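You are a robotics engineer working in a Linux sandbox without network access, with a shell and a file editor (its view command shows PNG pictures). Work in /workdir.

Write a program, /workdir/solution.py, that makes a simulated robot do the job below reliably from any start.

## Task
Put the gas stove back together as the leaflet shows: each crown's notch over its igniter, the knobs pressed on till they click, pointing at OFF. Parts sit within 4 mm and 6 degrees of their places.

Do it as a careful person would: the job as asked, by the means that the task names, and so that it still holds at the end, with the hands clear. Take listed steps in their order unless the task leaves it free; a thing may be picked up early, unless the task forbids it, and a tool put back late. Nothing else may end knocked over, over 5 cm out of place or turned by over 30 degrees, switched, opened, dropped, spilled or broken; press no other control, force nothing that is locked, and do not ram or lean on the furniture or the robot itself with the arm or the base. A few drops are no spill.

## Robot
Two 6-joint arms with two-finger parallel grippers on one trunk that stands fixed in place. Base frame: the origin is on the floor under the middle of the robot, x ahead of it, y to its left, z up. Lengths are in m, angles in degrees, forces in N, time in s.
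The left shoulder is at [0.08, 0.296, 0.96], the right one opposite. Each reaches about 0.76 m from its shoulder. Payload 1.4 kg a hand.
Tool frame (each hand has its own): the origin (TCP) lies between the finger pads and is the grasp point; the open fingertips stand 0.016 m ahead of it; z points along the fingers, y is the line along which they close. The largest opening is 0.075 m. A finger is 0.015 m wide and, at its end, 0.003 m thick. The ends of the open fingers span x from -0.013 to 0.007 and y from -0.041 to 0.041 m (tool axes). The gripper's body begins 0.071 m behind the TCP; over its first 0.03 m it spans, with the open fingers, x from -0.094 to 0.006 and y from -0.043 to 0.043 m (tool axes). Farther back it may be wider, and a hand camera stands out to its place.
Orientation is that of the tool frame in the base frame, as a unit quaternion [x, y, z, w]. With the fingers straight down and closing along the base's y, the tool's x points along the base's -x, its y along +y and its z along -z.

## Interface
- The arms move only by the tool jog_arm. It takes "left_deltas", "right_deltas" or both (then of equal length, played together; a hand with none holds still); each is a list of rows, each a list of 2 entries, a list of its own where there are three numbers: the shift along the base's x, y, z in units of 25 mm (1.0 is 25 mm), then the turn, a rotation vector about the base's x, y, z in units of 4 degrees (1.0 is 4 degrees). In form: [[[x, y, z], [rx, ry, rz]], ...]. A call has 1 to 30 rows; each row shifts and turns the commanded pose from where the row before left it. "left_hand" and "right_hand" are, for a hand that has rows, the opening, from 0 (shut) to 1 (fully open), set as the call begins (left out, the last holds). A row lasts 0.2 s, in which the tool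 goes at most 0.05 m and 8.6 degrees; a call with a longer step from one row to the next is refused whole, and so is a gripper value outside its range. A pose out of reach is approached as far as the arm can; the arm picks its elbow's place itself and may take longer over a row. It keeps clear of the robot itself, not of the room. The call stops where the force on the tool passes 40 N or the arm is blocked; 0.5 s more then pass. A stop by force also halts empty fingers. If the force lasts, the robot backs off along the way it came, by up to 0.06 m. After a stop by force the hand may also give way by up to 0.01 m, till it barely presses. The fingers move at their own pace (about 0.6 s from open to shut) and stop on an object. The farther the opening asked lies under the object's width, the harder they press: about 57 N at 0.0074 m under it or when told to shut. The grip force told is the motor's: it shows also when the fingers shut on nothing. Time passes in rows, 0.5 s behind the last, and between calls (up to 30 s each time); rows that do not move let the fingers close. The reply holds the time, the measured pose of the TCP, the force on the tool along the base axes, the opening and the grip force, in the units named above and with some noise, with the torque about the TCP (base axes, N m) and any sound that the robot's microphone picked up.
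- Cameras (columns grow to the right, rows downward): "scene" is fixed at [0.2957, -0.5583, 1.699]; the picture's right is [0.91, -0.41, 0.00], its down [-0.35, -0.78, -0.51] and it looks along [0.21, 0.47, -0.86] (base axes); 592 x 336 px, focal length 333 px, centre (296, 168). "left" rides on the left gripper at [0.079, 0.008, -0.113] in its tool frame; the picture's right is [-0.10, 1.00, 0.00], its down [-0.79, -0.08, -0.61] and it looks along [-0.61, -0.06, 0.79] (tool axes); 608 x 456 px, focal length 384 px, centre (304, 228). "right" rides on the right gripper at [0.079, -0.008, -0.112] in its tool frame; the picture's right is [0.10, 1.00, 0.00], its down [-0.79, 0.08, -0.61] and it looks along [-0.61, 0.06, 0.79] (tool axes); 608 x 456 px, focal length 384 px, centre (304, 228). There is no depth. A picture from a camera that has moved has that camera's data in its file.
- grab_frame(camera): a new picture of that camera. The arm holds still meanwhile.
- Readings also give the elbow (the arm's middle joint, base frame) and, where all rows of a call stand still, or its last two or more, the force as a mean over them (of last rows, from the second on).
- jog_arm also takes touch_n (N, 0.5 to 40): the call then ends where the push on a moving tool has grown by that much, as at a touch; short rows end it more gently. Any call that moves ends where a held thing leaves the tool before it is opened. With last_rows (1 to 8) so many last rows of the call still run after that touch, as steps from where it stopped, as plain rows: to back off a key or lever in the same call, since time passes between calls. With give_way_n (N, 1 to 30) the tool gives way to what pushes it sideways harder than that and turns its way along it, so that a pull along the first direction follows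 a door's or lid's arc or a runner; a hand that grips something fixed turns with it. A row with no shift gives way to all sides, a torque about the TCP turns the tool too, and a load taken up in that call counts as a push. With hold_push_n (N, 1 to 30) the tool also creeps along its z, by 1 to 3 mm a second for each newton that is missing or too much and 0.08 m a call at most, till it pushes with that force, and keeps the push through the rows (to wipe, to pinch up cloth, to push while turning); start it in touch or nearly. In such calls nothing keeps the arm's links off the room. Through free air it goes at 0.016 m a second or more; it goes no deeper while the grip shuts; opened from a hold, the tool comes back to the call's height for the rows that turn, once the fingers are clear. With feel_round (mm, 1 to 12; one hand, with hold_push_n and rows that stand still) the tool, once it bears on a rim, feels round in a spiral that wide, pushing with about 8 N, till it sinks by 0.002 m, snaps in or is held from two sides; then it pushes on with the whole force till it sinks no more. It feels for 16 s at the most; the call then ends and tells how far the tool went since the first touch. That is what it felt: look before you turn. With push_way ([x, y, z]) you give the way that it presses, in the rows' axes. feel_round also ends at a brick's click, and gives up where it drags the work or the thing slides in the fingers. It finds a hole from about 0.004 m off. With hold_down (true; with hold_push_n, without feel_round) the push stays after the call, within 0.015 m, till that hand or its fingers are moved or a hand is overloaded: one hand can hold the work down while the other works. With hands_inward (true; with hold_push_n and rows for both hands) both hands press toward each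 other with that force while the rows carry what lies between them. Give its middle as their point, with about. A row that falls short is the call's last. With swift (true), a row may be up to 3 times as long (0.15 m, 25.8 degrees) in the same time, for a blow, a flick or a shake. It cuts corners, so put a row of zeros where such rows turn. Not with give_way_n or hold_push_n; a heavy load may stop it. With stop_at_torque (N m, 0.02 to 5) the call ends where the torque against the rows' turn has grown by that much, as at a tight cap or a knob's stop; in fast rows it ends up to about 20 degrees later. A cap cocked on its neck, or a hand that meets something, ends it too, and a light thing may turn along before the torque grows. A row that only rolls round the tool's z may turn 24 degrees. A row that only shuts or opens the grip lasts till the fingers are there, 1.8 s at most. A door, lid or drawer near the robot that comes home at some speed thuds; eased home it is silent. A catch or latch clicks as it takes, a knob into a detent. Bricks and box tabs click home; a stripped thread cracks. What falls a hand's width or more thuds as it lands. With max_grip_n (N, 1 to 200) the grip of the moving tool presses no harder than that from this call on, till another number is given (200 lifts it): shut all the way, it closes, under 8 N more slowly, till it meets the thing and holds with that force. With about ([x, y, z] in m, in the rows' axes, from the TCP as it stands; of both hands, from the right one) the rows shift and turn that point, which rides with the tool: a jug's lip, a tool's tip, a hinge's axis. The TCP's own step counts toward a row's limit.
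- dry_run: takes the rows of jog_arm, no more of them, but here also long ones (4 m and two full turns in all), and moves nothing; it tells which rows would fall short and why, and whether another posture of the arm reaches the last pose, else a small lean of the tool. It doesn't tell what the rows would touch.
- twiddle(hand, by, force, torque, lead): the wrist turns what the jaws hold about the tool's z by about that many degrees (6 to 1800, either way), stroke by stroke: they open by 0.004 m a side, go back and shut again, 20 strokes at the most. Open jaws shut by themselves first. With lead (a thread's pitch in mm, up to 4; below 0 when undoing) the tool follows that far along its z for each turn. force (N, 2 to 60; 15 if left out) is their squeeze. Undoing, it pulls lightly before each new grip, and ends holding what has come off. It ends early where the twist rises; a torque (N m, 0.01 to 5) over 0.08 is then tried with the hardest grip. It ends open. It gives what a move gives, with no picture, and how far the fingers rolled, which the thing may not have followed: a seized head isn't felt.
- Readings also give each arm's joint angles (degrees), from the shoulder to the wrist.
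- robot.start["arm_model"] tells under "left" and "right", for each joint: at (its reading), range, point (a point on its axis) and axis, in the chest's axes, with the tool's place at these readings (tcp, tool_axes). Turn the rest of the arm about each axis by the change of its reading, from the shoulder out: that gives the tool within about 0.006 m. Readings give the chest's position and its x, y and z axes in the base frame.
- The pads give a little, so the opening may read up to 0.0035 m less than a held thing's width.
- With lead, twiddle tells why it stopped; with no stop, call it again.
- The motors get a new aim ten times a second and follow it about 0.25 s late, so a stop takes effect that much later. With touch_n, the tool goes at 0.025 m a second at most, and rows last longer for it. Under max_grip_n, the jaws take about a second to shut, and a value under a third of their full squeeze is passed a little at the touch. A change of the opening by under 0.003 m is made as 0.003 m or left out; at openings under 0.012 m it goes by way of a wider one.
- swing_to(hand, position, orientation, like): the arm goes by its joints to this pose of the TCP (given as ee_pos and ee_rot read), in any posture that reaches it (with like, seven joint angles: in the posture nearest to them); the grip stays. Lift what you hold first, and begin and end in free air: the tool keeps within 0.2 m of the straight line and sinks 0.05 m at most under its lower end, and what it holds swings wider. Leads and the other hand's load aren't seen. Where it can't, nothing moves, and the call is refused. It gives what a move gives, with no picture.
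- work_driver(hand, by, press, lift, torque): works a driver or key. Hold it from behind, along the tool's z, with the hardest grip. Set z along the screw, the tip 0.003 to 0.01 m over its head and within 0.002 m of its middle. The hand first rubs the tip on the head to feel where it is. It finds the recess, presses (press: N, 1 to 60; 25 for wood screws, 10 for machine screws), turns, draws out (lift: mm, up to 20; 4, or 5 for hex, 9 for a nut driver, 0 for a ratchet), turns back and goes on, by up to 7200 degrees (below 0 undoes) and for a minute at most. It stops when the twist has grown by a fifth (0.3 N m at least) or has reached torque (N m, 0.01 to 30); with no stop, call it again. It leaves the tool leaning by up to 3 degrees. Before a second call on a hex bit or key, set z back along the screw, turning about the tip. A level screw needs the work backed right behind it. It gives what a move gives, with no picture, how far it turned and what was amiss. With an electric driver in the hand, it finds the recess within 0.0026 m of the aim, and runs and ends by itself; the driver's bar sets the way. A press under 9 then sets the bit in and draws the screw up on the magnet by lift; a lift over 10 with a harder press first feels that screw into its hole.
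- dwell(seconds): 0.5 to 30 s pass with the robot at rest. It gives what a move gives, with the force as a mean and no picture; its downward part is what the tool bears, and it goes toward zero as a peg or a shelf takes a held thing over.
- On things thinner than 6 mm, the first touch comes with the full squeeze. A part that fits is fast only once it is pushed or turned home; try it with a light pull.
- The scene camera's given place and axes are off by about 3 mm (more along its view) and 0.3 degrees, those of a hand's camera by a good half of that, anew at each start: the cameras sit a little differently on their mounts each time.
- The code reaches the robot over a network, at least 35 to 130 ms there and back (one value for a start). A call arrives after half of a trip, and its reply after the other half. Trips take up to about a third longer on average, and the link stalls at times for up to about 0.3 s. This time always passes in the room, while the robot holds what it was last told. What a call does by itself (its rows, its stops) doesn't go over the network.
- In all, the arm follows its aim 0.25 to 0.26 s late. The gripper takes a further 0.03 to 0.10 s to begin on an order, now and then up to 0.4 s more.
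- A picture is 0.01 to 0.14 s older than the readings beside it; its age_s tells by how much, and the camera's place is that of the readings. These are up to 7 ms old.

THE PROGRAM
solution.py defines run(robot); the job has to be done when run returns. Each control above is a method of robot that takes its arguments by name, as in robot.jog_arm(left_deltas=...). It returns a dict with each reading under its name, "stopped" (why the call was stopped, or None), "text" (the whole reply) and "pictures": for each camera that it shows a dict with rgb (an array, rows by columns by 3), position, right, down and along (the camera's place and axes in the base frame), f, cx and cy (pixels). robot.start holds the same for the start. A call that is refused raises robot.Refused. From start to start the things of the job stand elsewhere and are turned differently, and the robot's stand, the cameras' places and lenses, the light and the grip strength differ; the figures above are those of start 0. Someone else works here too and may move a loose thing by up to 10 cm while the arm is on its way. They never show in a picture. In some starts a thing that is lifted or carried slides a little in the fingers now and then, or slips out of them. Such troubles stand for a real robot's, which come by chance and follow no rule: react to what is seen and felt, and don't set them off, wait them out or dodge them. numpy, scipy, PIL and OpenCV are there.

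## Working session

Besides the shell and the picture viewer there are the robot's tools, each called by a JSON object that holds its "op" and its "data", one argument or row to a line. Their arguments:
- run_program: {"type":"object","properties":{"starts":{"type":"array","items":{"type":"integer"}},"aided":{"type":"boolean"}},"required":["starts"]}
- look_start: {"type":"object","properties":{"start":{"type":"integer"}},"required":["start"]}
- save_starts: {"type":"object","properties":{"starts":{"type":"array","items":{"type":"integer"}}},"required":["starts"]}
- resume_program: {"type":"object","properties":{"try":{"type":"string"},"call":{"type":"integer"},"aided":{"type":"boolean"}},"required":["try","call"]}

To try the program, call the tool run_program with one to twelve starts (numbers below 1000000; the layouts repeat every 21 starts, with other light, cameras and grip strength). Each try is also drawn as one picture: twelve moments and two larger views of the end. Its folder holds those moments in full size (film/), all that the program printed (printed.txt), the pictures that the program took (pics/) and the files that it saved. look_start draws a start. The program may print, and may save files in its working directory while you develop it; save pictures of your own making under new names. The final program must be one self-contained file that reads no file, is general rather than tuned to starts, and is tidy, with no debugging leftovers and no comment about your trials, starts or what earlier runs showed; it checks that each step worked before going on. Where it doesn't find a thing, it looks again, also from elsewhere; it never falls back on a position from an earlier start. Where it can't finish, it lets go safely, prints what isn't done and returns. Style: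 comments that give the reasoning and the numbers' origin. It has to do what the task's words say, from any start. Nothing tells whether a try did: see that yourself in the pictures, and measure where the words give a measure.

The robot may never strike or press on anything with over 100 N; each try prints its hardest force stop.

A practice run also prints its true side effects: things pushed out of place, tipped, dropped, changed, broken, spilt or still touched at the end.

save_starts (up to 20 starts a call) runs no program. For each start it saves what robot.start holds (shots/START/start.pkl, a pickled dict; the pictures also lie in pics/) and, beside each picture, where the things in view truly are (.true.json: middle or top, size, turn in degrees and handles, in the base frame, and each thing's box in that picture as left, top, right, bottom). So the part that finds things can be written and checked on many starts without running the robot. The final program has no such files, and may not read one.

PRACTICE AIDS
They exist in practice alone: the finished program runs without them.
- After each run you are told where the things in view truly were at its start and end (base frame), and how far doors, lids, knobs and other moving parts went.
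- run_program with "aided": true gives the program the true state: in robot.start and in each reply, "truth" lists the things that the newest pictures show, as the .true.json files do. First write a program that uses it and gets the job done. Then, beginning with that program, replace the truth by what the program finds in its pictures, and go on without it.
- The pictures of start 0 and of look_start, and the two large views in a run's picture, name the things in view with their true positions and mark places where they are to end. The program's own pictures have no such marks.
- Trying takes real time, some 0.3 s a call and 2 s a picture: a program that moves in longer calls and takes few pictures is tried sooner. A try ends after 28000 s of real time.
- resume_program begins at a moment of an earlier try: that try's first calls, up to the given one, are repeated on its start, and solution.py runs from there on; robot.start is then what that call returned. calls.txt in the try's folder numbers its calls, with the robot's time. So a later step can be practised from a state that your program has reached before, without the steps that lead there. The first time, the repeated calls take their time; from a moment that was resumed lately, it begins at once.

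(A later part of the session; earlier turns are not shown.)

```bash
cd /workdir; cat src/a_head.py src/b_shapes.py
```

```text
"""Puts a three-burner gas stove together: crowns, caps, pan supports, knobs.

The arms are soft and stand some degrees off what they read, while the seats have 1 to 2 mm of
play. So all poses come from the hand cameras, by laying models of the things on the pictures'
edges. The stove first serves to calibrate both arms. Then each part is found, gripped, aimed by
pictures that show it together with the stove, lowered in, and looked at once it is let go.
"""
from collections import namedtuple

import cv2
import numpy as np
from numpy.linalg import inv, norm
from scipy.ndimage import gaussian_filter1d
from scipy.optimize import least_squares
from scipy.spatial.transform import Rotation

MM = 0.001
X, Y, Z = 0, 1, 2


class GiveUp(Exception):
    """A step that cannot be done; the text says which."""


class Upset(Exception):
    """A move that went otherwise than planned, after which the step is begun anew."""


# ---------------------------------------------------------------- poses (4 x 4)

def shift(x=0.0, y=0.0, z=0.0):
    """A pure shift; arrays give a stack of poses."""
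    t = np.stack(np.broadcast_arrays(x, y, z), -1)
    T = np.tile(np.eye(4), t.shape[:-1] + (1, 1))
    T[..., :3, 3] = t
    return T


def turn(axis, degrees):
    """A pure turn about X, Y or Z; an array gives a stack of poses."""
    a = np.radians(degrees)
    T = np.tile(np.eye(4), np.shape(a) + (1, 1))
    i, j = (axis + 1) % 3, (axis + 2) % 3
    T[..., i, i] = T[..., j, j] = np.cos(a)
    T[..., j, i], T[..., i, j] = np.sin(a), -np.sin(a)
    return T


def pose(rotation, position):
    T = np.eye(4)
    T[:3, :3], T[:3, 3] = rotation.as_matrix(), position
    return T


def from_twist(v):
    """The pose of a shift (m) and a rotation vector (rad)."""
    return pose(Rotation.from_rotvec(v[3:]), v[:3])


def to_twist(T):
    return np.concatenate([T[..., :3, 3], Rotation.from_matrix(T[..., :3, :3]).as_rotvec()], -1)


def adjoint(T):
    """Carries a twist from the axes of T into the axes that T is given in."""
    R = T[:3, :3]
    return np.block([[R, np.cross(T[:3, 3], R.T).T], [np.zeros((3, 3)), R]])


def spread(mm, degrees):
    """Standard deviations of a twist, from mm and degrees (one figure or three each)."""
    return np.r_[np.ones(3) * mm * MM, np.radians(np.ones(3) * degrees)]


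def apply(T, points):
    return np.asarray(points) @ T[:3, :3].T + T[:3, 3]


def unit(v):
    return v / (norm(v, axis=-1, keepdims=True) + 1e-12)


def wrap(degrees, period=360):
    return (degrees + period / 2) % period - period / 2


def yaw_of(T):
    return np.degrees(np.arctan2(T[1, 0] - T[0, 1], T[0, 0] + T[1, 1]))


def tilt_of(T):
    return np.degrees(np.arccos(np.clip(T[2, 2], -1, 1)))


def level(x, y, z, yaw):
    return shift(x, y, z) @ turn(Z, yaw)


# ---------------------------------------------------------------- shapes
#
# A solid is a box (x0, x1, y0, y1, z0, z1) or an upright cylinder (x, y, r, z0, z1).
# An edge sample is a row: point (3), tangent (3), contrast. Contrast +1 says that it is
# brighter to the right of the tangent as the camera sees it, -1 darker, 0 just different.

def solids(*in_mm):
    return [np.array(s, float) * MM for s in in_mm]


def corners(s):
    """Points whose hull is the solid."""
    if len(s) == 5:
        return np.vstack([ring(*s[:3], z, 16, 0)[:, :3] for z in s[3:]])
    return np.array([(x, y, z) for x in s[:2] for y in s[2:4] for z in s[4:]])


def line(a, b, count, contrast, trim=0.1):
    a, b = np.array(a, float), np.array(b, float)
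    along = np.linspace(trim, 1 - trim, count + 2)[1:-1, None]
    return np.c_[a + (b - a) * along, np.tile(unit(b - a), (count, 1)), np.full(count, contrast)]


def ring(x, y, r, z, count, contrast):
    a = (np.arange(count) + 0.5) * 2 * np.pi / count
    c, s = np.cos(a), np.sin(a)
    return np.c_[x + r * c, y + r * s, np.full(count, z), -s, c, 0 * a, np.full(count, contrast)]


def rectangle(x0, x1, y0, y1):
    """Its sides as pairs of corners, anticlockwise."""
    points = np.array([(x0, y0), (x1, y0), (x1, y1), (x0, y1)])
    return list(zip(points, np.roll(points, -1, 0)))


def rightward(edges, eye):
    """Unit vectors square to the line of sight, to the right of each tangent."""
    return unit(np.cross(edges[:, :3] - eye, edges[:, 3:6]))


def hidden(points, eye, bodies, margin=0.0):
    """Which of the points have one of the solids between them and the eye."""
    ray = eye - points
    ray = np.where(np.abs(ray) < 1e-9, 1e-9, ray)
    result = np.zeros(len(points), bool)
    for s in bodies:
        if len(s) == 5:
            off = points[:, :2] - s[:2]
            a, b = (ray[:, :2] ** 2).sum(1), (off * ray[:, :2]).sum(1)
            half = np.sqrt(np.maximum(b * b - a * ((off ** 2).sum(1) - (s[2] + margin) ** 2), 0))
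            first = np.c_[(-b - half) / a, (s[3] - margin - points[:, 2]) / ray[:, 2]]
            last = np.c_[(-b + half) / a, (s[4] + margin - points[:, 2]) / ray[:, 2]]
        else:
            first, last = (s[0::2] - margin - points) / ray, (s[1::2] + margin - points) / ray
        enter, leave = np.minimum(first, last).max(1), np.maximum(first, last).min(1)
        result |= np.minimum(leave, 1) > np.maximum(enter, 0) + 1e-6
    return result


def contour(s, eye, step):
    """The outline of one solid as seen from the eye, with the outside to the right."""
    if len(s) == 5:
        x, y, r, z0, z1 = s
        rim = ring(x, y, r, z1, max(12, int(2 * np.pi * r / step)), 1)
        near = ((eye[:2] - rim[:, :2]) * (rim[:, :2] - s[:2])).sum(1) > 0
        rim[:, 2] = np.where(near, z0 if eye[2] > z0 else z1, z1 if eye[2] > z1 else z0)
        pieces, middle = [rim], np.array([x, y, (z0 + z1) / 2])
        toward = eye[:2] - s[:2]
        if norm(toward) > 1.2 * r:
            for side in (1, -1):
                a = np.arctan2(toward[1], toward[0]) + side * np.arccos(r / norm(toward))
                foot = s[:2] + r * np.array([np.cos(a), np.sin(a)])
                pieces.append(line((*foot, z0), (*foot, z1), int(1.5 * (z1 - z0) / step), 1))
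    else:
        limits = s.reshape(3, 2)
        pieces, middle = [], limits.mean(1)
        facing = np.c_[eye < limits[:, 0], eye > limits[:, 1]]
        for k, m, n in np.ndindex(3, 2, 2):
            i, j = (k + 1) % 3, (k + 2) % 3
            if facing[i, m] != facing[j, n]:
                ends = np.empty((2, 3))
                ends[:, k], ends[:, i], ends[:, j] = limits[k], limits[i, m], limits[j, n]
                pieces.append(line(*ends, max(1, int(np.ptp(limits[k]) / step)), 1, 0.03))
    edges = np.vstack(pieces)
    edges[((edges[:, :3] - middle) * rightward(edges, eye)).sum(1) < 0, 3:6] *= -1
    return edges


def silhouette(bodies, eye, step, rounding=0.0, contrast=1):
    """The outline of the solids together, their edges rounded by that radius."""
    cores = [s + rounding * np.array((0, 0, -1, 1, -1) if len(s) == 5 else (1, -1) * 3) for s in bodies]
    edges = np.vstack([contour(s, eye, step) for s in cores])
    out = rightward(edges, eye)
    edges[:, :3] += rounding * out
    edges[:, 6] = contrast
    # Keep a sample only where the background shows 1.5 mm beside it.
    return edges[~hidden(2 * (edges[:, :3] + 1.5 * MM * out) - eye, eye, bodies)]


# The parts' sizes are measured from close-ups. Every origin lies under the part's middle.
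#   bodies    the solids it is made of
#   rims      circles (radius, height) that give it away in a picture
#   mark      points on its top that show which way it is turned, and points on both sides of them
#   period    the turn after which it looks the same (the planner's step, if it is round)
#   seat      y and z of its origin on the stove, entry: how far above that it can first touch
#   ways      headings of the hand (about the part's z, from its x) from which it can be gripped
#   tip       where the fingertips go: how far short of its middle, and how high
#   width     what lies between the fingers then
#   weight    in newtons, from how far it makes the arm sag
#   aslant    the tilt at which it may lie after a fall

class Crown:
    """A brass disc on a stub that goes into the burner's cup; its notch lies toward -y."""
    period, height = 360, 22 * MM
    stub, under, bore, chamfer, notch, notch_depth = 9 * MM, 12.1 * MM, 10.7 * MM, 1.0 * MM, 4.1 * MM, 7.3 * MM
    seat, entry, tip = (35 * MM, -3.2 * MM), 12 * MM, (0, 7 * MM)
    # Not with a pad on the notch.
    ways = [way for way in range(0, 360, 10) if abs(wrap(way, 180)) > 25]

    def __init__(self, size, diameter):
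        self.name, self.radius, self.width = size + " crown", diameter / 2 * MM, diameter * MM
        self.weight = 2.1 * (diameter / 58) ** 2
        self.aslant = np.degrees(np.arctan2(self.under, self.radius - self.stub))  # on its stub and its rim
        self.rims = [(self.radius, self.height), (self.bore, self.height)]
        self.mark = np.array([[(x + dx, depth * MM - self.radius - x * x / self.width, self.height)
                               for dx in (-MM, MM) for depth in (2.5, 4, 5.5)] for x in (0, -7 * MM, 7 * MM)])

    @property
    def bodies(self):
        return [np.array((0, 0, self.radius, self.under, self.height)), np.array((0, 0, self.stub, 0, self.under))]

    def edges(self, eye):
        r, top, w, c = self.radius, self.height, self.notch, self.chamfer
        # Brass may be brighter or darker than what lies behind it, so any contrast will do.
        rim = ring(0, 0, r, top, 48, 0)
        rim = rim[((eye[:2] - rim[:, :2]) * rim[:, :2]).sum(1) > 0]
        outer = np.vstack([silhouette(self.bodies, eye, 3 * MM, contrast=0), rim])
        outer = outer[(np.abs(outer[:, X]) > w + MM) | (outer[:, Y] > 0) | (outer[:, Z] < self.under - MM)]
        # The dark of the bore ends at the chamfer's foot, or at its brim where that hides the foot.
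        foot, brim = ring(0, 0, self.bore, top - c, 20, 1), ring(0, 0, self.bore + c, top, 20, 1)
        sight = eye - foot[:, :3]
        covered = norm(foot[:, :2] + sight[:, :2] * c / sight[:, Z:], axis=1) > self.bore + c
        mouth, back = -np.sqrt(r * r - w * w), self.notch_depth - r
        notch = [line((-w, back, top), (w, back, top), 3, 0)]
        notch += [line((x, mouth, top), (x, back, top), 3, 0) for x in (-w, w)]
        notch += [line((x, mouth, top), (x, mouth, self.under), 4, 0) for x in (-w, w) if eye[Y] < -0.6 * norm(eye)]
        return np.vstack([outer, np.where(covered[:, None], brim, foot)] + notch)


class Cap:
    """A glossy black disc, rounded above, on a stub that goes into the crown's bore."""
    period, height, mark, aslant = 10, 12 * MM, None, 18
    stub, under, rounding = 8.5 * MM, 5.8 * MM, 1.7 * MM
    seat, entry, tip = (35 * MM, 13 * MM), 6 * MM, (0, 6.3 * MM)
    ways = list(range(0, 360, 10))

    def __init__(self, size, diameter):
        self.name, self.radius, self.width = size + " cap", diameter / 2 * MM, diameter * MM
        self.weight = 1.5 * (diameter / 57) ** 2
        self.rims = [(self.radius, 10 * MM)]

    @property
    def bodies(self):
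        return [np.array((0, 0, self.radius, self.under, self.height)), np.array((0, 0, self.stub, 0, self.under))]

    def edges(self, eye):
        # Glare can make its top the brighter side of an edge.
        lower = silhouette(self.bodies, eye, 3 * MM)
        upper = silhouette(self.bodies[:1], eye, 3 * MM, self.rounding, contrast=0)
        return np.vstack([lower[lower[:, Z] < 9.5 * MM], upper[upper[:, Z] > 9.5 * MM]])


class Support:
    """A square frame that lies in the burner's well, with four posts and four prongs."""
    name, period, radius, height, mark, rims = "pan support", 90, 79 * MM, 43.3 * MM, None, None
    outer, inner, frame, bar, under, reach = 55.8 * MM, 50.4 * MM, 8.3 * MM, 2.9 * MM, 33.1 * MM, 18.2 * MM
    seat, entry, tip, width = (35 * MM, -4.9 * MM), 4.9 * MM, (30 * MM, 33 * MM), 6 * MM
    weight, aslant = 2.6, 14
    ways = [0, 90, 180, 270]  # by the nearest prong

    @property
    def bodies(self):
        a, b, w = self.inner, self.outer, self.bar
        one = [(-b, b, a, b, 0, self.frame), (-w, w, a, b, 0, self.height),
               (-w, w, self.reach, b, self.under, self.height)]
        two = one + [(x0, x1, -y1, -y0, z0, z1) for x0, x1, y0, y1, z0, z1 in one]
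        return list(np.array(two + [(y0, y1, x0, x1, z0, z1) for x0, x1, y0, y1, z0, z1 in two]))

    def edges(self, eye):
        return silhouette(self.bodies, eye, 7 * MM)


class Knob:
    """A black skirt with a ridge; the white pointer on the ridge lies toward +y."""
    name, period, radius, height = "knob", 360, 18 * MM, 22 * MM
    skirt, half, length, rounding = 6 * MM, 6.2 * MM, 16.3 * MM, 1.8 * MM
    pointer, pointer_from, pointer_to, pointer_z = 1.45 * MM, 0.6 * MM, 14.3 * MM, 22.4 * MM
    rims = [(radius, 3 * MM)]
    mark = np.array([[(x, y, 22) for y in (4, 6, 8, 10, 12)] for x in (0, -3.6, 3.6)]) * MM
    seat, entry, tip, width = (-75.7 * MM, 3.3 * MM), 10.7 * MM, (0, 9.5 * MM), 12.5 * MM
    weight, aslant = 0.2, 22
    ways = [90, 270]  # by the ridge

    @property
    def bodies(self):
        return [np.array((0, 0, self.radius, 0, self.skirt)),
                np.array((-self.half, self.half, -self.length, self.length, self.skirt, self.height))]

    def edges(self, eye):
        skirt, ridge = self.bodies
        pointer = [line((*a, self.pointer_z), (*b, self.pointer_z), 1 + int(norm(b - a) / (2.5 * MM)), -1)
                   for a, b in rectangle(-self.pointer, self.pointer, self.pointer_from, self.pointer_to)]
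        lower, upper = contour(skirt, eye, 2.5 * MM), silhouette([ridge], eye, 2.5 * MM, self.rounding)
        rim = ring(0, 0, self.radius, self.skirt, 32, 0)
        rim = rim[((eye[:2] - rim[:, :2]) * rim[:, :2]).sum(1) > 0.3 * self.radius * norm(eye[:2])]
        outline = np.vstack([lower[~hidden(lower[:, :3], eye, [ridge], MM)], rim,
                             upper[~hidden(2 * upper[:, :3] - eye, eye, [skirt], MM)]])
        outline[outline[:, Z] > self.skirt / 2, 6] = 0  # glossy like the caps
        return np.vstack([outline] + pointer)


# The leaflet puts the burners large, small, medium from the left.
CROWNS = [Crown("large", 58), Crown("small", 44), Crown("medium", 51)]
CAPS = [Cap("large", 57.3), Cap("small", 43.3), Cap("medium", 50.3)]
SUPPORT, KNOB = Support(), Knob()
KINDS = CROWNS + CAPS + [SUPPORT, KNOB]


class Stove:
    """The bare stove; the origin is in the middle of its deck, x to the right, y to the back."""
    columns = np.array([-135, 0, 135]) * MM
    burner_y = 35 * MM
    well, well_depth = 57.75 * MM, 4.9 * MM
    half_width, half_depth, skirt, height = 209.8 * MM, 110 * MM, 48.7 * MM, 57 * MM
    body = solids((-210, 210, -110, 111, -57, 0))
    cups = solids(*[(x, 35, 14.2, -4.9, 8.7) for x in columns / MM])
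    igniters = solids(*[(x, 35 - ahead, 2, -4.9, 16) for x, ahead in zip(columns / MM, (25.7, 19.3, 22.2))])
    collars = solids(*[(x, -75.7, 8.7, 0, 3.25) for x in columns / MM])
    spindles = solids(*[(x, -75.7, 3.2, 3.25, 14) for x in columns / MM])
    # OFF, MAX and MIN round each spindle: middle of the ink (x, y, z) and half size of a window.
    words = np.array([(x + dx, -75.7 + dy, 0.7, a, b) for x in columns / MM for dx, dy, a, b in
                      ((-0.9, 32.45, 14, 7), (-33.85, 0, 11, 6), (-0.4, -25.9, 10, 6))]) * MM

    def brims(self, column, eye):
        """The strips of deck that hide, from this eye, the foot of what lies in a well."""
        x, y, a, b = self.columns[column], self.burner_y, self.well, self.well + 8 * MM
        strips = [((x - b, x - a, y - b, y + b), eye[X] < x - a), ((x + a, x + b, y - b, y + b), eye[X] > x + a),
                  ((x - b, x + b, y - b, y - a), eye[Y] < y - a)]
        return [np.array((*strip, -self.well_depth, 0)) for strip, between in strips if between]

    def edges(self, eye):
        flat = []
        for x in self.columns:
            for a, b in rectangle(x - self.well, x + self.well, self.burner_y - self.well, self.burner_y + self.well):
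                # A wall that faces the eye is as white as the deck: the contrast lies at its foot.
                facing = (eye[:2] - a) @ [a[1] - b[1], b[0] - a[0]] > 0
                flat.append(line((*a, 0), (*b, 0), 10 if facing else 16, 1, 0.05))
                if facing:
                    flat.append(line((*a, -self.well_depth), (*b, -self.well_depth), 10, 1, 0.05))
        for a, b in rectangle(-self.half_width, self.half_width, -self.half_depth, self.half_depth + 0.9 * MM):
            facing = (eye[:2] - a) @ [b[1] - a[1], a[0] - b[0]] > 0
            z = -self.skirt if facing else 0
            flat.append(line((*a, z), (*b, z), int(norm(b - a) / (13 * MM)), -1, 0.03))
        flat = np.vstack(flat)
        flat = flat[~hidden(flat[:, :3], eye, self.cups, 2 * MM)]
        edges = np.vstack([flat] + [contour(s, eye, 3 * MM) for s in self.cups + self.collars])
        return edges[~hidden(edges[:, :3], eye, self.igniters + self.spindles, 1.5 * MM)]


STOVE = Stove()


class Fingers:
    """The fingertips' outline as the hand's own camera sees it (tool axes)."""
    # Ends of the straight stretches, y counted from the pad: pad's back, pad's end, outside twice.
    STRETCHES = np.array([[(-33.7, 0, -25), (-9.8, 0, 10)], [(-4, 0, 14.3), (5, 0, 14.4)],
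                          [(7, 3.1, 10), (7, 7.4, -14)], [(7, 11.75, -24), (7, 19.3, -42)]]) * MM

    def __init__(self, gap):
        self.gap = gap

    def edges(self, eye):
        out = []
        for side in (1, -1):
            place = lambda points: (points + np.array([0, self.gap / 2, 0])) * [1, side, 1]
            edges = np.vstack([line(*place(ends), int(norm(ends[1] - ends[0]) / (2.5 * MM)), 1, 0)
                               for ends in self.STRETCHES])
            inside = place(np.array([-3, 1, -3]) * MM)
            edges[((edges[:, :3] - inside) * rightward(edges, eye)).sum(1) < 0, 3:6] *= -1
            out.append(edges)
        return np.vstack(out)
```

```bash
cd /workdir; cat src/c_vision.py
```

```text
# ---------------------------------------------------------------- pictures

# What the hand hides of its own camera's picture: corners of a finger (tool axes, y from its
# pad) and of the rack that drives it.
FINGER = np.array([(7, 2.6, 14.4), (7, 7.8, -16), (7, 26.5, -59), (7, 27, -68), (-40, 25, -70),
                   (-60, 0, -63), (-6.8, 0, 14.4), (7, 0, 14.4)]) * MM
RACK = np.array([(5, -35, -66), (5, 26, -66), (5, 26, -85), (5, -35, -85)]) * MM


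def camera_pose(picture):
    axes = np.array([picture["right"], picture["down"], picture["along"]]).T
    return pose(Rotation.from_matrix(axes), picture["position"])


def sample(image, pixels):
    pixels = pixels.astype(np.float32)
    return cv2.remap(image, pixels[..., 0], pixels[..., 1], cv2.INTER_LINEAR, borderMode=cv2.BORDER_REPLICATE)


def correlate(image, kernel):
    return cv2.filter2D(np.float32(image), -1, np.float32(kernel), borderType=cv2.BORDER_CONSTANT)


class View:
    """A hand camera's picture with a mask of what is not to be trusted in it."""

    def __init__(self, picture, arm):
        self.rgb = picture["rgb"].astype(np.float32)
        self.gray = self.rgb @ np.float32([0.2, 0.5, 0.3])
        self.focal, self.centre = picture["f"], np.array([picture["cx"], picture["cy"]]) - 0.5
        self.arm, self.gap = arm, arm.gap
        self.reading = camera_pose(picture) @ inv(arm.given_mount)
        self.unmask()

    @property
    def camera(self):
        return self.arm.true(self.reading) @ self.arm.mount

    def unmask(self, fingers_too=False):
        """Leaves only the picture's border and the hand masked."""
        self.mask = np.pad(np.zeros(np.array(self.gray.shape) - 6, np.uint8), 3, constant_values=1)
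        self.mask[-50:] = 1  # the gripper's body
        if not fingers_too:
            hand, near = inv(self.arm.mount), np.sign(self.arm.mount[Y, 3])
            for outline, side in ((FINGER, 1), (FINGER, -1), (RACK, near)):
                self.cover(apply(hand, (outline + [0, self.gap / 2, 0]) * [1, side, 1]), 4, convex=False)

    def project(self, points):
        return self.focal * points[..., :2] / np.maximum(points[..., 2:], MM) + self.centre

    def clear(self, pixels):
        at = np.clip(pixels.round(), 0, np.array(self.mask.shape[::-1]) - 1).astype(int)
        return self.mask[at[..., 1], at[..., 0]] == 0

    def cover(self, points, margin, convex=True):
        """Masks the polygon of these points (camera axes) and a margin in pixels."""
        if points[:, Z].min() > 10 * MM:
            polygon = self.project(points).round().astype(np.int32)
            polygon = cv2.convexHull(polygon) if convex else polygon
            cv2.fillPoly(self.mask, [polygon], 1)
            cv2.polylines(self.mask, [polygon], True, 1, 2 * margin)

    def cover_solids(self, bodies, T, margin=5):
        """Masks solids whose pose in the camera's axes is T."""
        for s in bodies:
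            self.cover(apply(T, corners(s)), margin)

    def cover_parts(self, parts, margin=5):
        for part in parts:
            self.cover_solids(part.kind.bodies, inv(self.camera) @ part.T, margin)

    def trace(self, T, edges):
        """The pixels of the edge samples of a model at pose T, and their normals."""
        points = apply(T, edges[:, :3])
        pixels = self.project(points)
        along = unit(self.project(points + 0.1 * MM * edges[:, 3:6] @ T[:3, :3].T) - pixels)
        return pixels, np.c_[-along[:, 1], along[:, 0]]

    def seek(self, pixels, normals, contrast, reach):
        """How far along each normal the nearest strong edge lies, and its relative contrast."""
        steps = np.arange(-reach - 6, reach + 6.01, 0.5)
        spots = pixels[:, None] + normals[:, None] * steps[:, None]
        aside = (normals[:, ::-1] * [1, -1])[:, None]
        profile = sum(sample(self.rgb, spots + k * aside) for k in (-1.2, 0, 1.2)) / 3
        slope = 2 * gaussian_filter1d(profile, 1.6, axis=1, order=1)

        def rate(slope):
            # Colour is more blurred than brightness, so it counts only where the contrast is unknown.
            return np.where(contrast[:, None] == 0, norm(slope, axis=2) / np.sqrt(3),
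                            slope @ [0.2, 0.5, 0.3] * contrast[:, None])

        # Shadows, glare and wood grain are soft: only what is sharper than 3 pixels tells of an edge.
        score, soft = rate(slope), rate(gaussian_filter1d(slope, 6, axis=1))
        relative = (score - np.maximum(soft, 0)) / (gaussian_filter1d(profile.mean(2), 3, axis=1) + 25)
        peak = (score[:, 1:-1] > score[:, :-2]) & (score[:, 1:-1] >= score[:, 2:])
        peak &= (np.abs(steps[1:-1]) <= reach) & self.clear(spots[:, 1:-1])
        merit = np.where(peak, relative[:, 1:-1] * np.exp(-0.5 * (steps[1:-1] / (0.8 * reach)) ** 2), 0)
        rows, best = np.arange(len(pixels)), merit.argmax(1) + 1
        a, b, c = (score[rows, best + k] for k in (-1, 0, 1))
        offset = steps[best] + np.clip(0.25 * (a - c) / np.minimum(a - 2 * b + c, -1e-6), -0.5, 0.5)
        return offset, np.where(merit.max(1) > 0, relative[rows, best], 0)

    def brassiness(self, T, kind):
        """How yellow a disc at T looks: brass gives 0.13 or more, black and grey under 0.08.

        Glare may bleach its top, but hardly its wall, which reads about 0.1 higher.
        """
        top, wall = (ring(0, 0, share * kind.radius, z, 32, 0)[:, :3]
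                     for share, z in ((0.75, kind.height), (1, kind.under + 2 * MM)))
        wall = wall[wall[:, :2] @ unit(inv(T)[:2, 3]) > kind.radius / 2]
        values = []
        for points, extra in ((top, 0), (wall, 0.1)):
            pixels = self.project(apply(T, points))
            colours = sample(self.rgb, pixels[None])[0][self.clear(pixels)] if len(pixels) else []
            if len(colours) > 3:
                values.append(np.median((colours[:, 0] - colours[:, 2]) / (colours.sum(1) + 30)) - extra)
        return max(values, default=0.08)

    def find_words(self, T):
        """The printed words that are in plain view, as (point on the stove, pixel) pairs."""
        eye = inv(T)[:3, 3]
        for word in STOVE.words[~hidden(STOVE.words[:, :3], eye, STOVE.spindles, 8 * MM)]:
            distance = norm(eye - word[:3])
            if distance > 0.28 or eye[Z] < 0.33 * distance:
                continue
            xs, ys = np.meshgrid(np.linspace(-1, 1, 57) * word[3], np.linspace(-1, 1, 29) * word[4])
            window = np.stack([xs, ys, 0 * xs], -1) + word[:3]
            pixels = self.project(apply(T, window))
            if not self.clear(pixels).all():
                continue
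            patch = sample(self.gray, pixels)
            paper = cv2.morphologyEx(cv2.GaussianBlur(patch, (0, 0), 1.5), cv2.MORPH_CLOSE, np.ones((21, 21)))
            ink = 1 - patch / (paper + 1)
            darkest = np.percentile(ink, 95)
            if darkest > 0.08:
                weight = np.clip(ink - 0.15 * darkest, 0, None)[..., None]
                yield word[:3], self.project(apply(T, (window * weight).sum((0, 1)) / weight.sum()))


class Fit:
    """A model laid on a picture's edges, starting from the pose T (camera axes).

    sigma says how far the pose may be off along and about the model's own axes. Results:
    T, info (what the picture alone tells of the pose), seen (samples in view) and share
    (the part of them that lies within a pixel of an edge).
    """
    FAINT = 0.014  # relative contrast under which a slope is grain or shading

    def __init__(self, view, model, T, sigma, reaches=(8, 4, 2.5, 2), start=None, axes=np.eye(4)):
        self.T, self.share, self.seen, self.in_view = T if start is None else start, 0.0, 0, 0.0
        stiffness = adjoint(axes).T @ np.diag(sigma ** -2.0) @ adjoint(axes)
        for reach in reaches:
            edges = model.edges(inv(self.T)[:3, 3])
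            pixels, normals = view.trace(self.T, edges)
            usable = view.clear(pixels)
            if usable.sum() < 8:
                return
            edges, pixels, normals = edges[usable], pixels[usable], normals[usable]
            offset, strength = view.seek(pixels, normals, edges[:, 6], reach)
            points, targets = edges[:, :3], pixels + normals * offset[:, None]
            trust = np.clip(strength / self.FAINT - 1, 0, 1)
            if model is STOVE and reach <= 4:
                # A word fixes a point both ways, as well as four edge samples do.
                for point, pixel in view.find_words(self.T):
                    points, targets = np.vstack([points, point, point]), np.vstack([targets, pixel, pixel])
                    normals, trust = np.vstack([normals, np.eye(2)]), np.r_[trust, 4, 4]
            for step in range(5):
                seen = apply(self.T, points)
                miss = ((targets - view.project(seen)) * normals).sum(1)
                gain = np.c_[normals, -(normals * seen[:, :2]).sum(1) / seen[:, Z]] * view.focal / seen[:, Z:]
                gain = gain @ self.T[:3, :3]
                jacobian = np.c_[gain, np.cross(points, gain)]
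                weight = trust / (1 + (miss / max(0.6, 0.5 * reach * 0.7 ** step)) ** 2) ** 2
                self.info = jacobian.T @ (jacobian * weight[:, None])
                pull = jacobian.T @ (weight * miss) + stiffness @ to_twist(inv(self.T) @ T)
                self.T = self.T @ from_twist(np.linalg.solve(self.info + stiffness, pull))
        self.share = np.mean((np.abs(miss) < 1) & (trust > 0.3))
        self.seen, self.in_view = len(points), usable.mean()
        # A crown has the outline of its cap, and a burner's cup much that of a crown.
        if model in CROWNS and view.brassiness(self.T, model) < 0.05:
            self.share = 0.0
        if model in CAPS and view.brassiness(self.T, model) > 0.11:
            self.share = 0.0


class Slider:
    """Finds the small turn of the camera that best lays a model on the picture."""

    def __init__(self, view, reach):
        self.view, self.reach = view, reach
        smooth = cv2.GaussianBlur(np.log(view.gray + 25), (0, 0), 2.5)
        slopes = np.array([cv2.Sobel(smooth, -1, 1, 0), cv2.Sobel(smooth, -1, 0, 1)]) / 8 * (view.mask == 0)
        self.slopes = np.pad(slopes / (norm(slopes, axis=0) + 0.015), ((0, 0), (2 * reach,) * 2, (2 * reach,) * 2))

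    def best(self, model, T, rolls=(0,)):
        view, reach = self.view, self.reach
        edges, tried = model.edges(inv(T)[:3, 3]), []
        for roll in rolls:
            rolled = turn(Z, roll) @ T
            pixels, normals = view.trace(rolled, edges)
            near = (np.abs(pixels - view.centre) < view.centre + reach - 1).all(1)
            score = np.zeros((reach + 1, reach + 1), np.float32)
            for (u, v), n, contrast in zip((pixels[near] + reach).round().astype(int),
                                           np.float32(normals[near]), edges[near, 6]):
                patch = self.slopes[:, v:v + 2 * reach + 1:2, u:u + 2 * reach + 1:2]
                match = patch[0] * n[0] + patch[1] * n[1]
                score += (np.maximum(match, 0) if contrast > 0 else np.minimum(match, 0) if contrast else match) ** 2
            down, right = 2 * np.array(np.unravel_index(score.argmax(), score.shape)) - reach
            # Away from the picture's middle a turn shifts things some 10 % farther.
            tried.append((score.max(), from_twist(np.r_[0, 0, 0, -down, right, 0] * 0.9 / view.focal) @ rolled))
        return max(tried, key=lambda entry: entry[0])


def find_mark(view, kind, T):
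    """The turn about its z at which the mark of a part at T stands out most, and by how much."""
    turns = np.arange(0, 360, 2)
    points = np.einsum("tij,knj->tkni", (T @ turn(Z, turns))[:, :3, :3], kind.mark) + T[:3, 3]
    pixels = view.project(points).reshape(len(turns), -1, 2)
    colour = np.log(sample(view.rgb, pixels) + 25).reshape(points.shape)
    score = norm(colour[:, 1:] - colour[:, :1], axis=-1).mean(2).min(1) * view.clear(pixels).all(1)
    score = gaussian_filter1d(score, 1.5, mode="wrap")
    best = turns[score.argmax()]
    return best, score.max() - score[np.abs(wrap(turns - best)) > 30].max()


def fit_standing(view, kind, T, doubt=4):
    """Fits a part that stands upright near T (base frame, doubt in mm), whichever way it is turned."""
    sigma = spread((doubt, doubt, 2), (0.4, 0.4, 8))
    T = inv(view.camera) @ T
    scale = view.focal * MM / max(T[Z, 3], 0.05)  # pixels for a millimetre
    fit, clarity = Fit(view, kind, T, sigma, (max(4, doubt * scale), 4, 2.5)), 0
    if fit.share > 0.3:
        degrees = 0
        if kind.mark is not None:
            degrees, clarity = find_mark(view, kind, fit.T)
        start = fit.T @ turn(Z, degrees)
        fit = Fit(view, kind, T @ turn(Z, yaw_of(inv(T) @ start)), sigma, (4, 2.5, 2), start)
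    fit.clarity = clarity
    return fit


def fit_fallen(view, kind, stove, places, guesses):
    """Fits a part that lies at one of the guesses, or upright or aslant within some 5 cm of one of the places."""
    points = np.vstack([corners(s) for s in kind.bodies])
    # An igniter or a brim under one side gives about a third of the full tilt.
    tilts = [np.eye(4)] + [turn(Z, way) @ turn(Y, tilt) @ turn(Z, -way)
                           for tilt, step in ((kind.aslant, 30), (kind.aslant / 3, 60)) for way in range(0, 360, step)]
    rests = [shift(z=-apply(tilt, points)[:, Z].min()) @ tilt for tilt in tilts]
    yaws = np.arange(0, kind.period, kind.period / 8) if kind in (SUPPORT, KNOB) else [0]
    slider, back, sigma = Slider(view, 80), inv(view.camera), spread(8, 10)
    eye = inv(back @ stove)

    def possible(T):
        """Seen edge on, a part would match the stove's own edges, but lie in it or behind it."""
        return not hidden(apply(eye @ T, [(0, 0, kind.height)]), eye[:3, 3], STOVE.body, -6 * MM)[0]

    tried = [slider.best(kind, back @ place @ rest @ turn(Z, yaw))
             for place in places for rest in rests for yaw in yaws]
    tried.sort(key=lambda entry: (not possible(entry[1]), -entry[0]))
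    fits = []
    for T in [T for _, T in tried[:16]] + [back @ guess for guess in guesses]:
        fit, clarity = Fit(view, kind, T, sigma, (12, 8, 5, 3)), 0
        if kind.mark is not None:
            degrees, clarity = find_mark(view, kind, fit.T)
            fit.T = fit.T @ turn(Z, degrees)
        fits.append(Fit(view, kind, fit.T, sigma, (5, 3, 2.5, 2)))
        fits[-1].clarity = clarity
        fits[-1].share *= possible(fits[-1].T)
    return max(fits, key=lambda fit: fit.share * min(1, fit.in_view / 0.6))


class Overhead:
    """The picture redrawn from above on level planes, to search for parts standing at one height."""
    CELL, CELLS = 1.5 * MM, 480

    def __init__(self, view, floor):
        self.view, self.floor, self.camera, self.fields = view, floor, view.camera, {}
        ahead = unit(self.camera[:2, Z] + self.camera[:2, Y])
        self.origin = self.camera[:2, 3] + 0.22 * ahead - self.CELL * self.CELLS / 2

    def field(self, height):
        """Each cell's edge as a complex number: twice its direction, of size up to 1; and where it is seen."""
        if height not in self.fields:
            xs, ys = np.meshgrid(*(self.origin[:, None] + self.CELL * np.arange(self.CELLS)))
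            points = apply(inv(self.camera), np.stack([xs, ys, np.full_like(xs, self.floor + height)], -1))
            pixels = self.view.project(points)
            # Farther off than 2.2 times the camera's height the view is too flat to tell anything.
            seen = self.view.clear(pixels) & (norm(points, axis=-1) < 2.2 * (self.camera[Z, 3] - self.floor))
            smooth = cv2.GaussianBlur(np.log(sample(self.view.rgb, pixels) + 25), (0, 0), 0.8)
            slope = (cv2.Sobel(smooth, -1, 1, 0) + 1j * cv2.Sobel(smooth, -1, 0, 1)) / 8
            edge = (slope ** 2).mean(2) / ((np.abs(slope) ** 2).mean(2) + 0.03 ** 2) * seen
            self.fields[height] = edge, seen.astype(np.float32)
        return self.fields[height]

    def match(self, edges):
        """How well level edge samples fit at each cell, from -1 to 1."""
        total = weight = 0
        for height in np.unique(edges[:, Z]):
            own, (edge, seen) = edges[edges[:, Z] == height], self.field(height)
            size = int(np.abs(own[:, :2]).max() / self.CELL) + 2
            kernel = np.zeros((2 * size + 1,) * 2, np.complex64)
            columns, rows = (own[:, :2] / self.CELL).round().astype(int).T + size
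            np.add.at(kernel, (rows, columns), -(own[:, 3] + 1j * own[:, 4]) ** 2)
            total = total + correlate(edge.real, kernel.real) + correlate(edge.imag, kernel.imag)
            weight = weight + correlate(seen, np.abs(kernel))
        return total / np.maximum(weight, 0.75 * len(edges))

    def candidates(self, kind, count=4):
        """Poses (base frame) at which the outline of this kind of part shows best."""
        if kind.rims:
            yaws, shapes = [0], [np.vstack([ring(0, 0, r, z, int(4000 * r), 0) for r, z in kind.rims])]
        else:
            yaws = np.arange(0, kind.period, 5)
            sides = np.vstack([line((*a, kind.frame / 2), (*b, kind.frame / 2), 50, 0, 0)
                               for half in (kind.inner - MM, kind.outer + MM)
                               for a, b in rectangle(-half, half, -half, half)])
            shapes = [np.c_[apply(turn(Z, yaw), sides[:, :3]), apply(turn(Z, yaw), sides[:, 3:6])] for yaw in yaws]
        scores = np.array([self.match(shape) for shape in shapes])
        best = scores.max(0)
        rows, columns = np.nonzero((best == cv2.dilate(best, np.ones((21, 21)))) & (best > 0.3))
        order = np.argsort(-best[rows, columns])[:count]
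        return [level(*(self.origin + self.CELL * np.array([c, r])), self.floor, yaws[scores[:, r, c].argmax()])
                for r, c in zip(rows[order], columns[order])]
```

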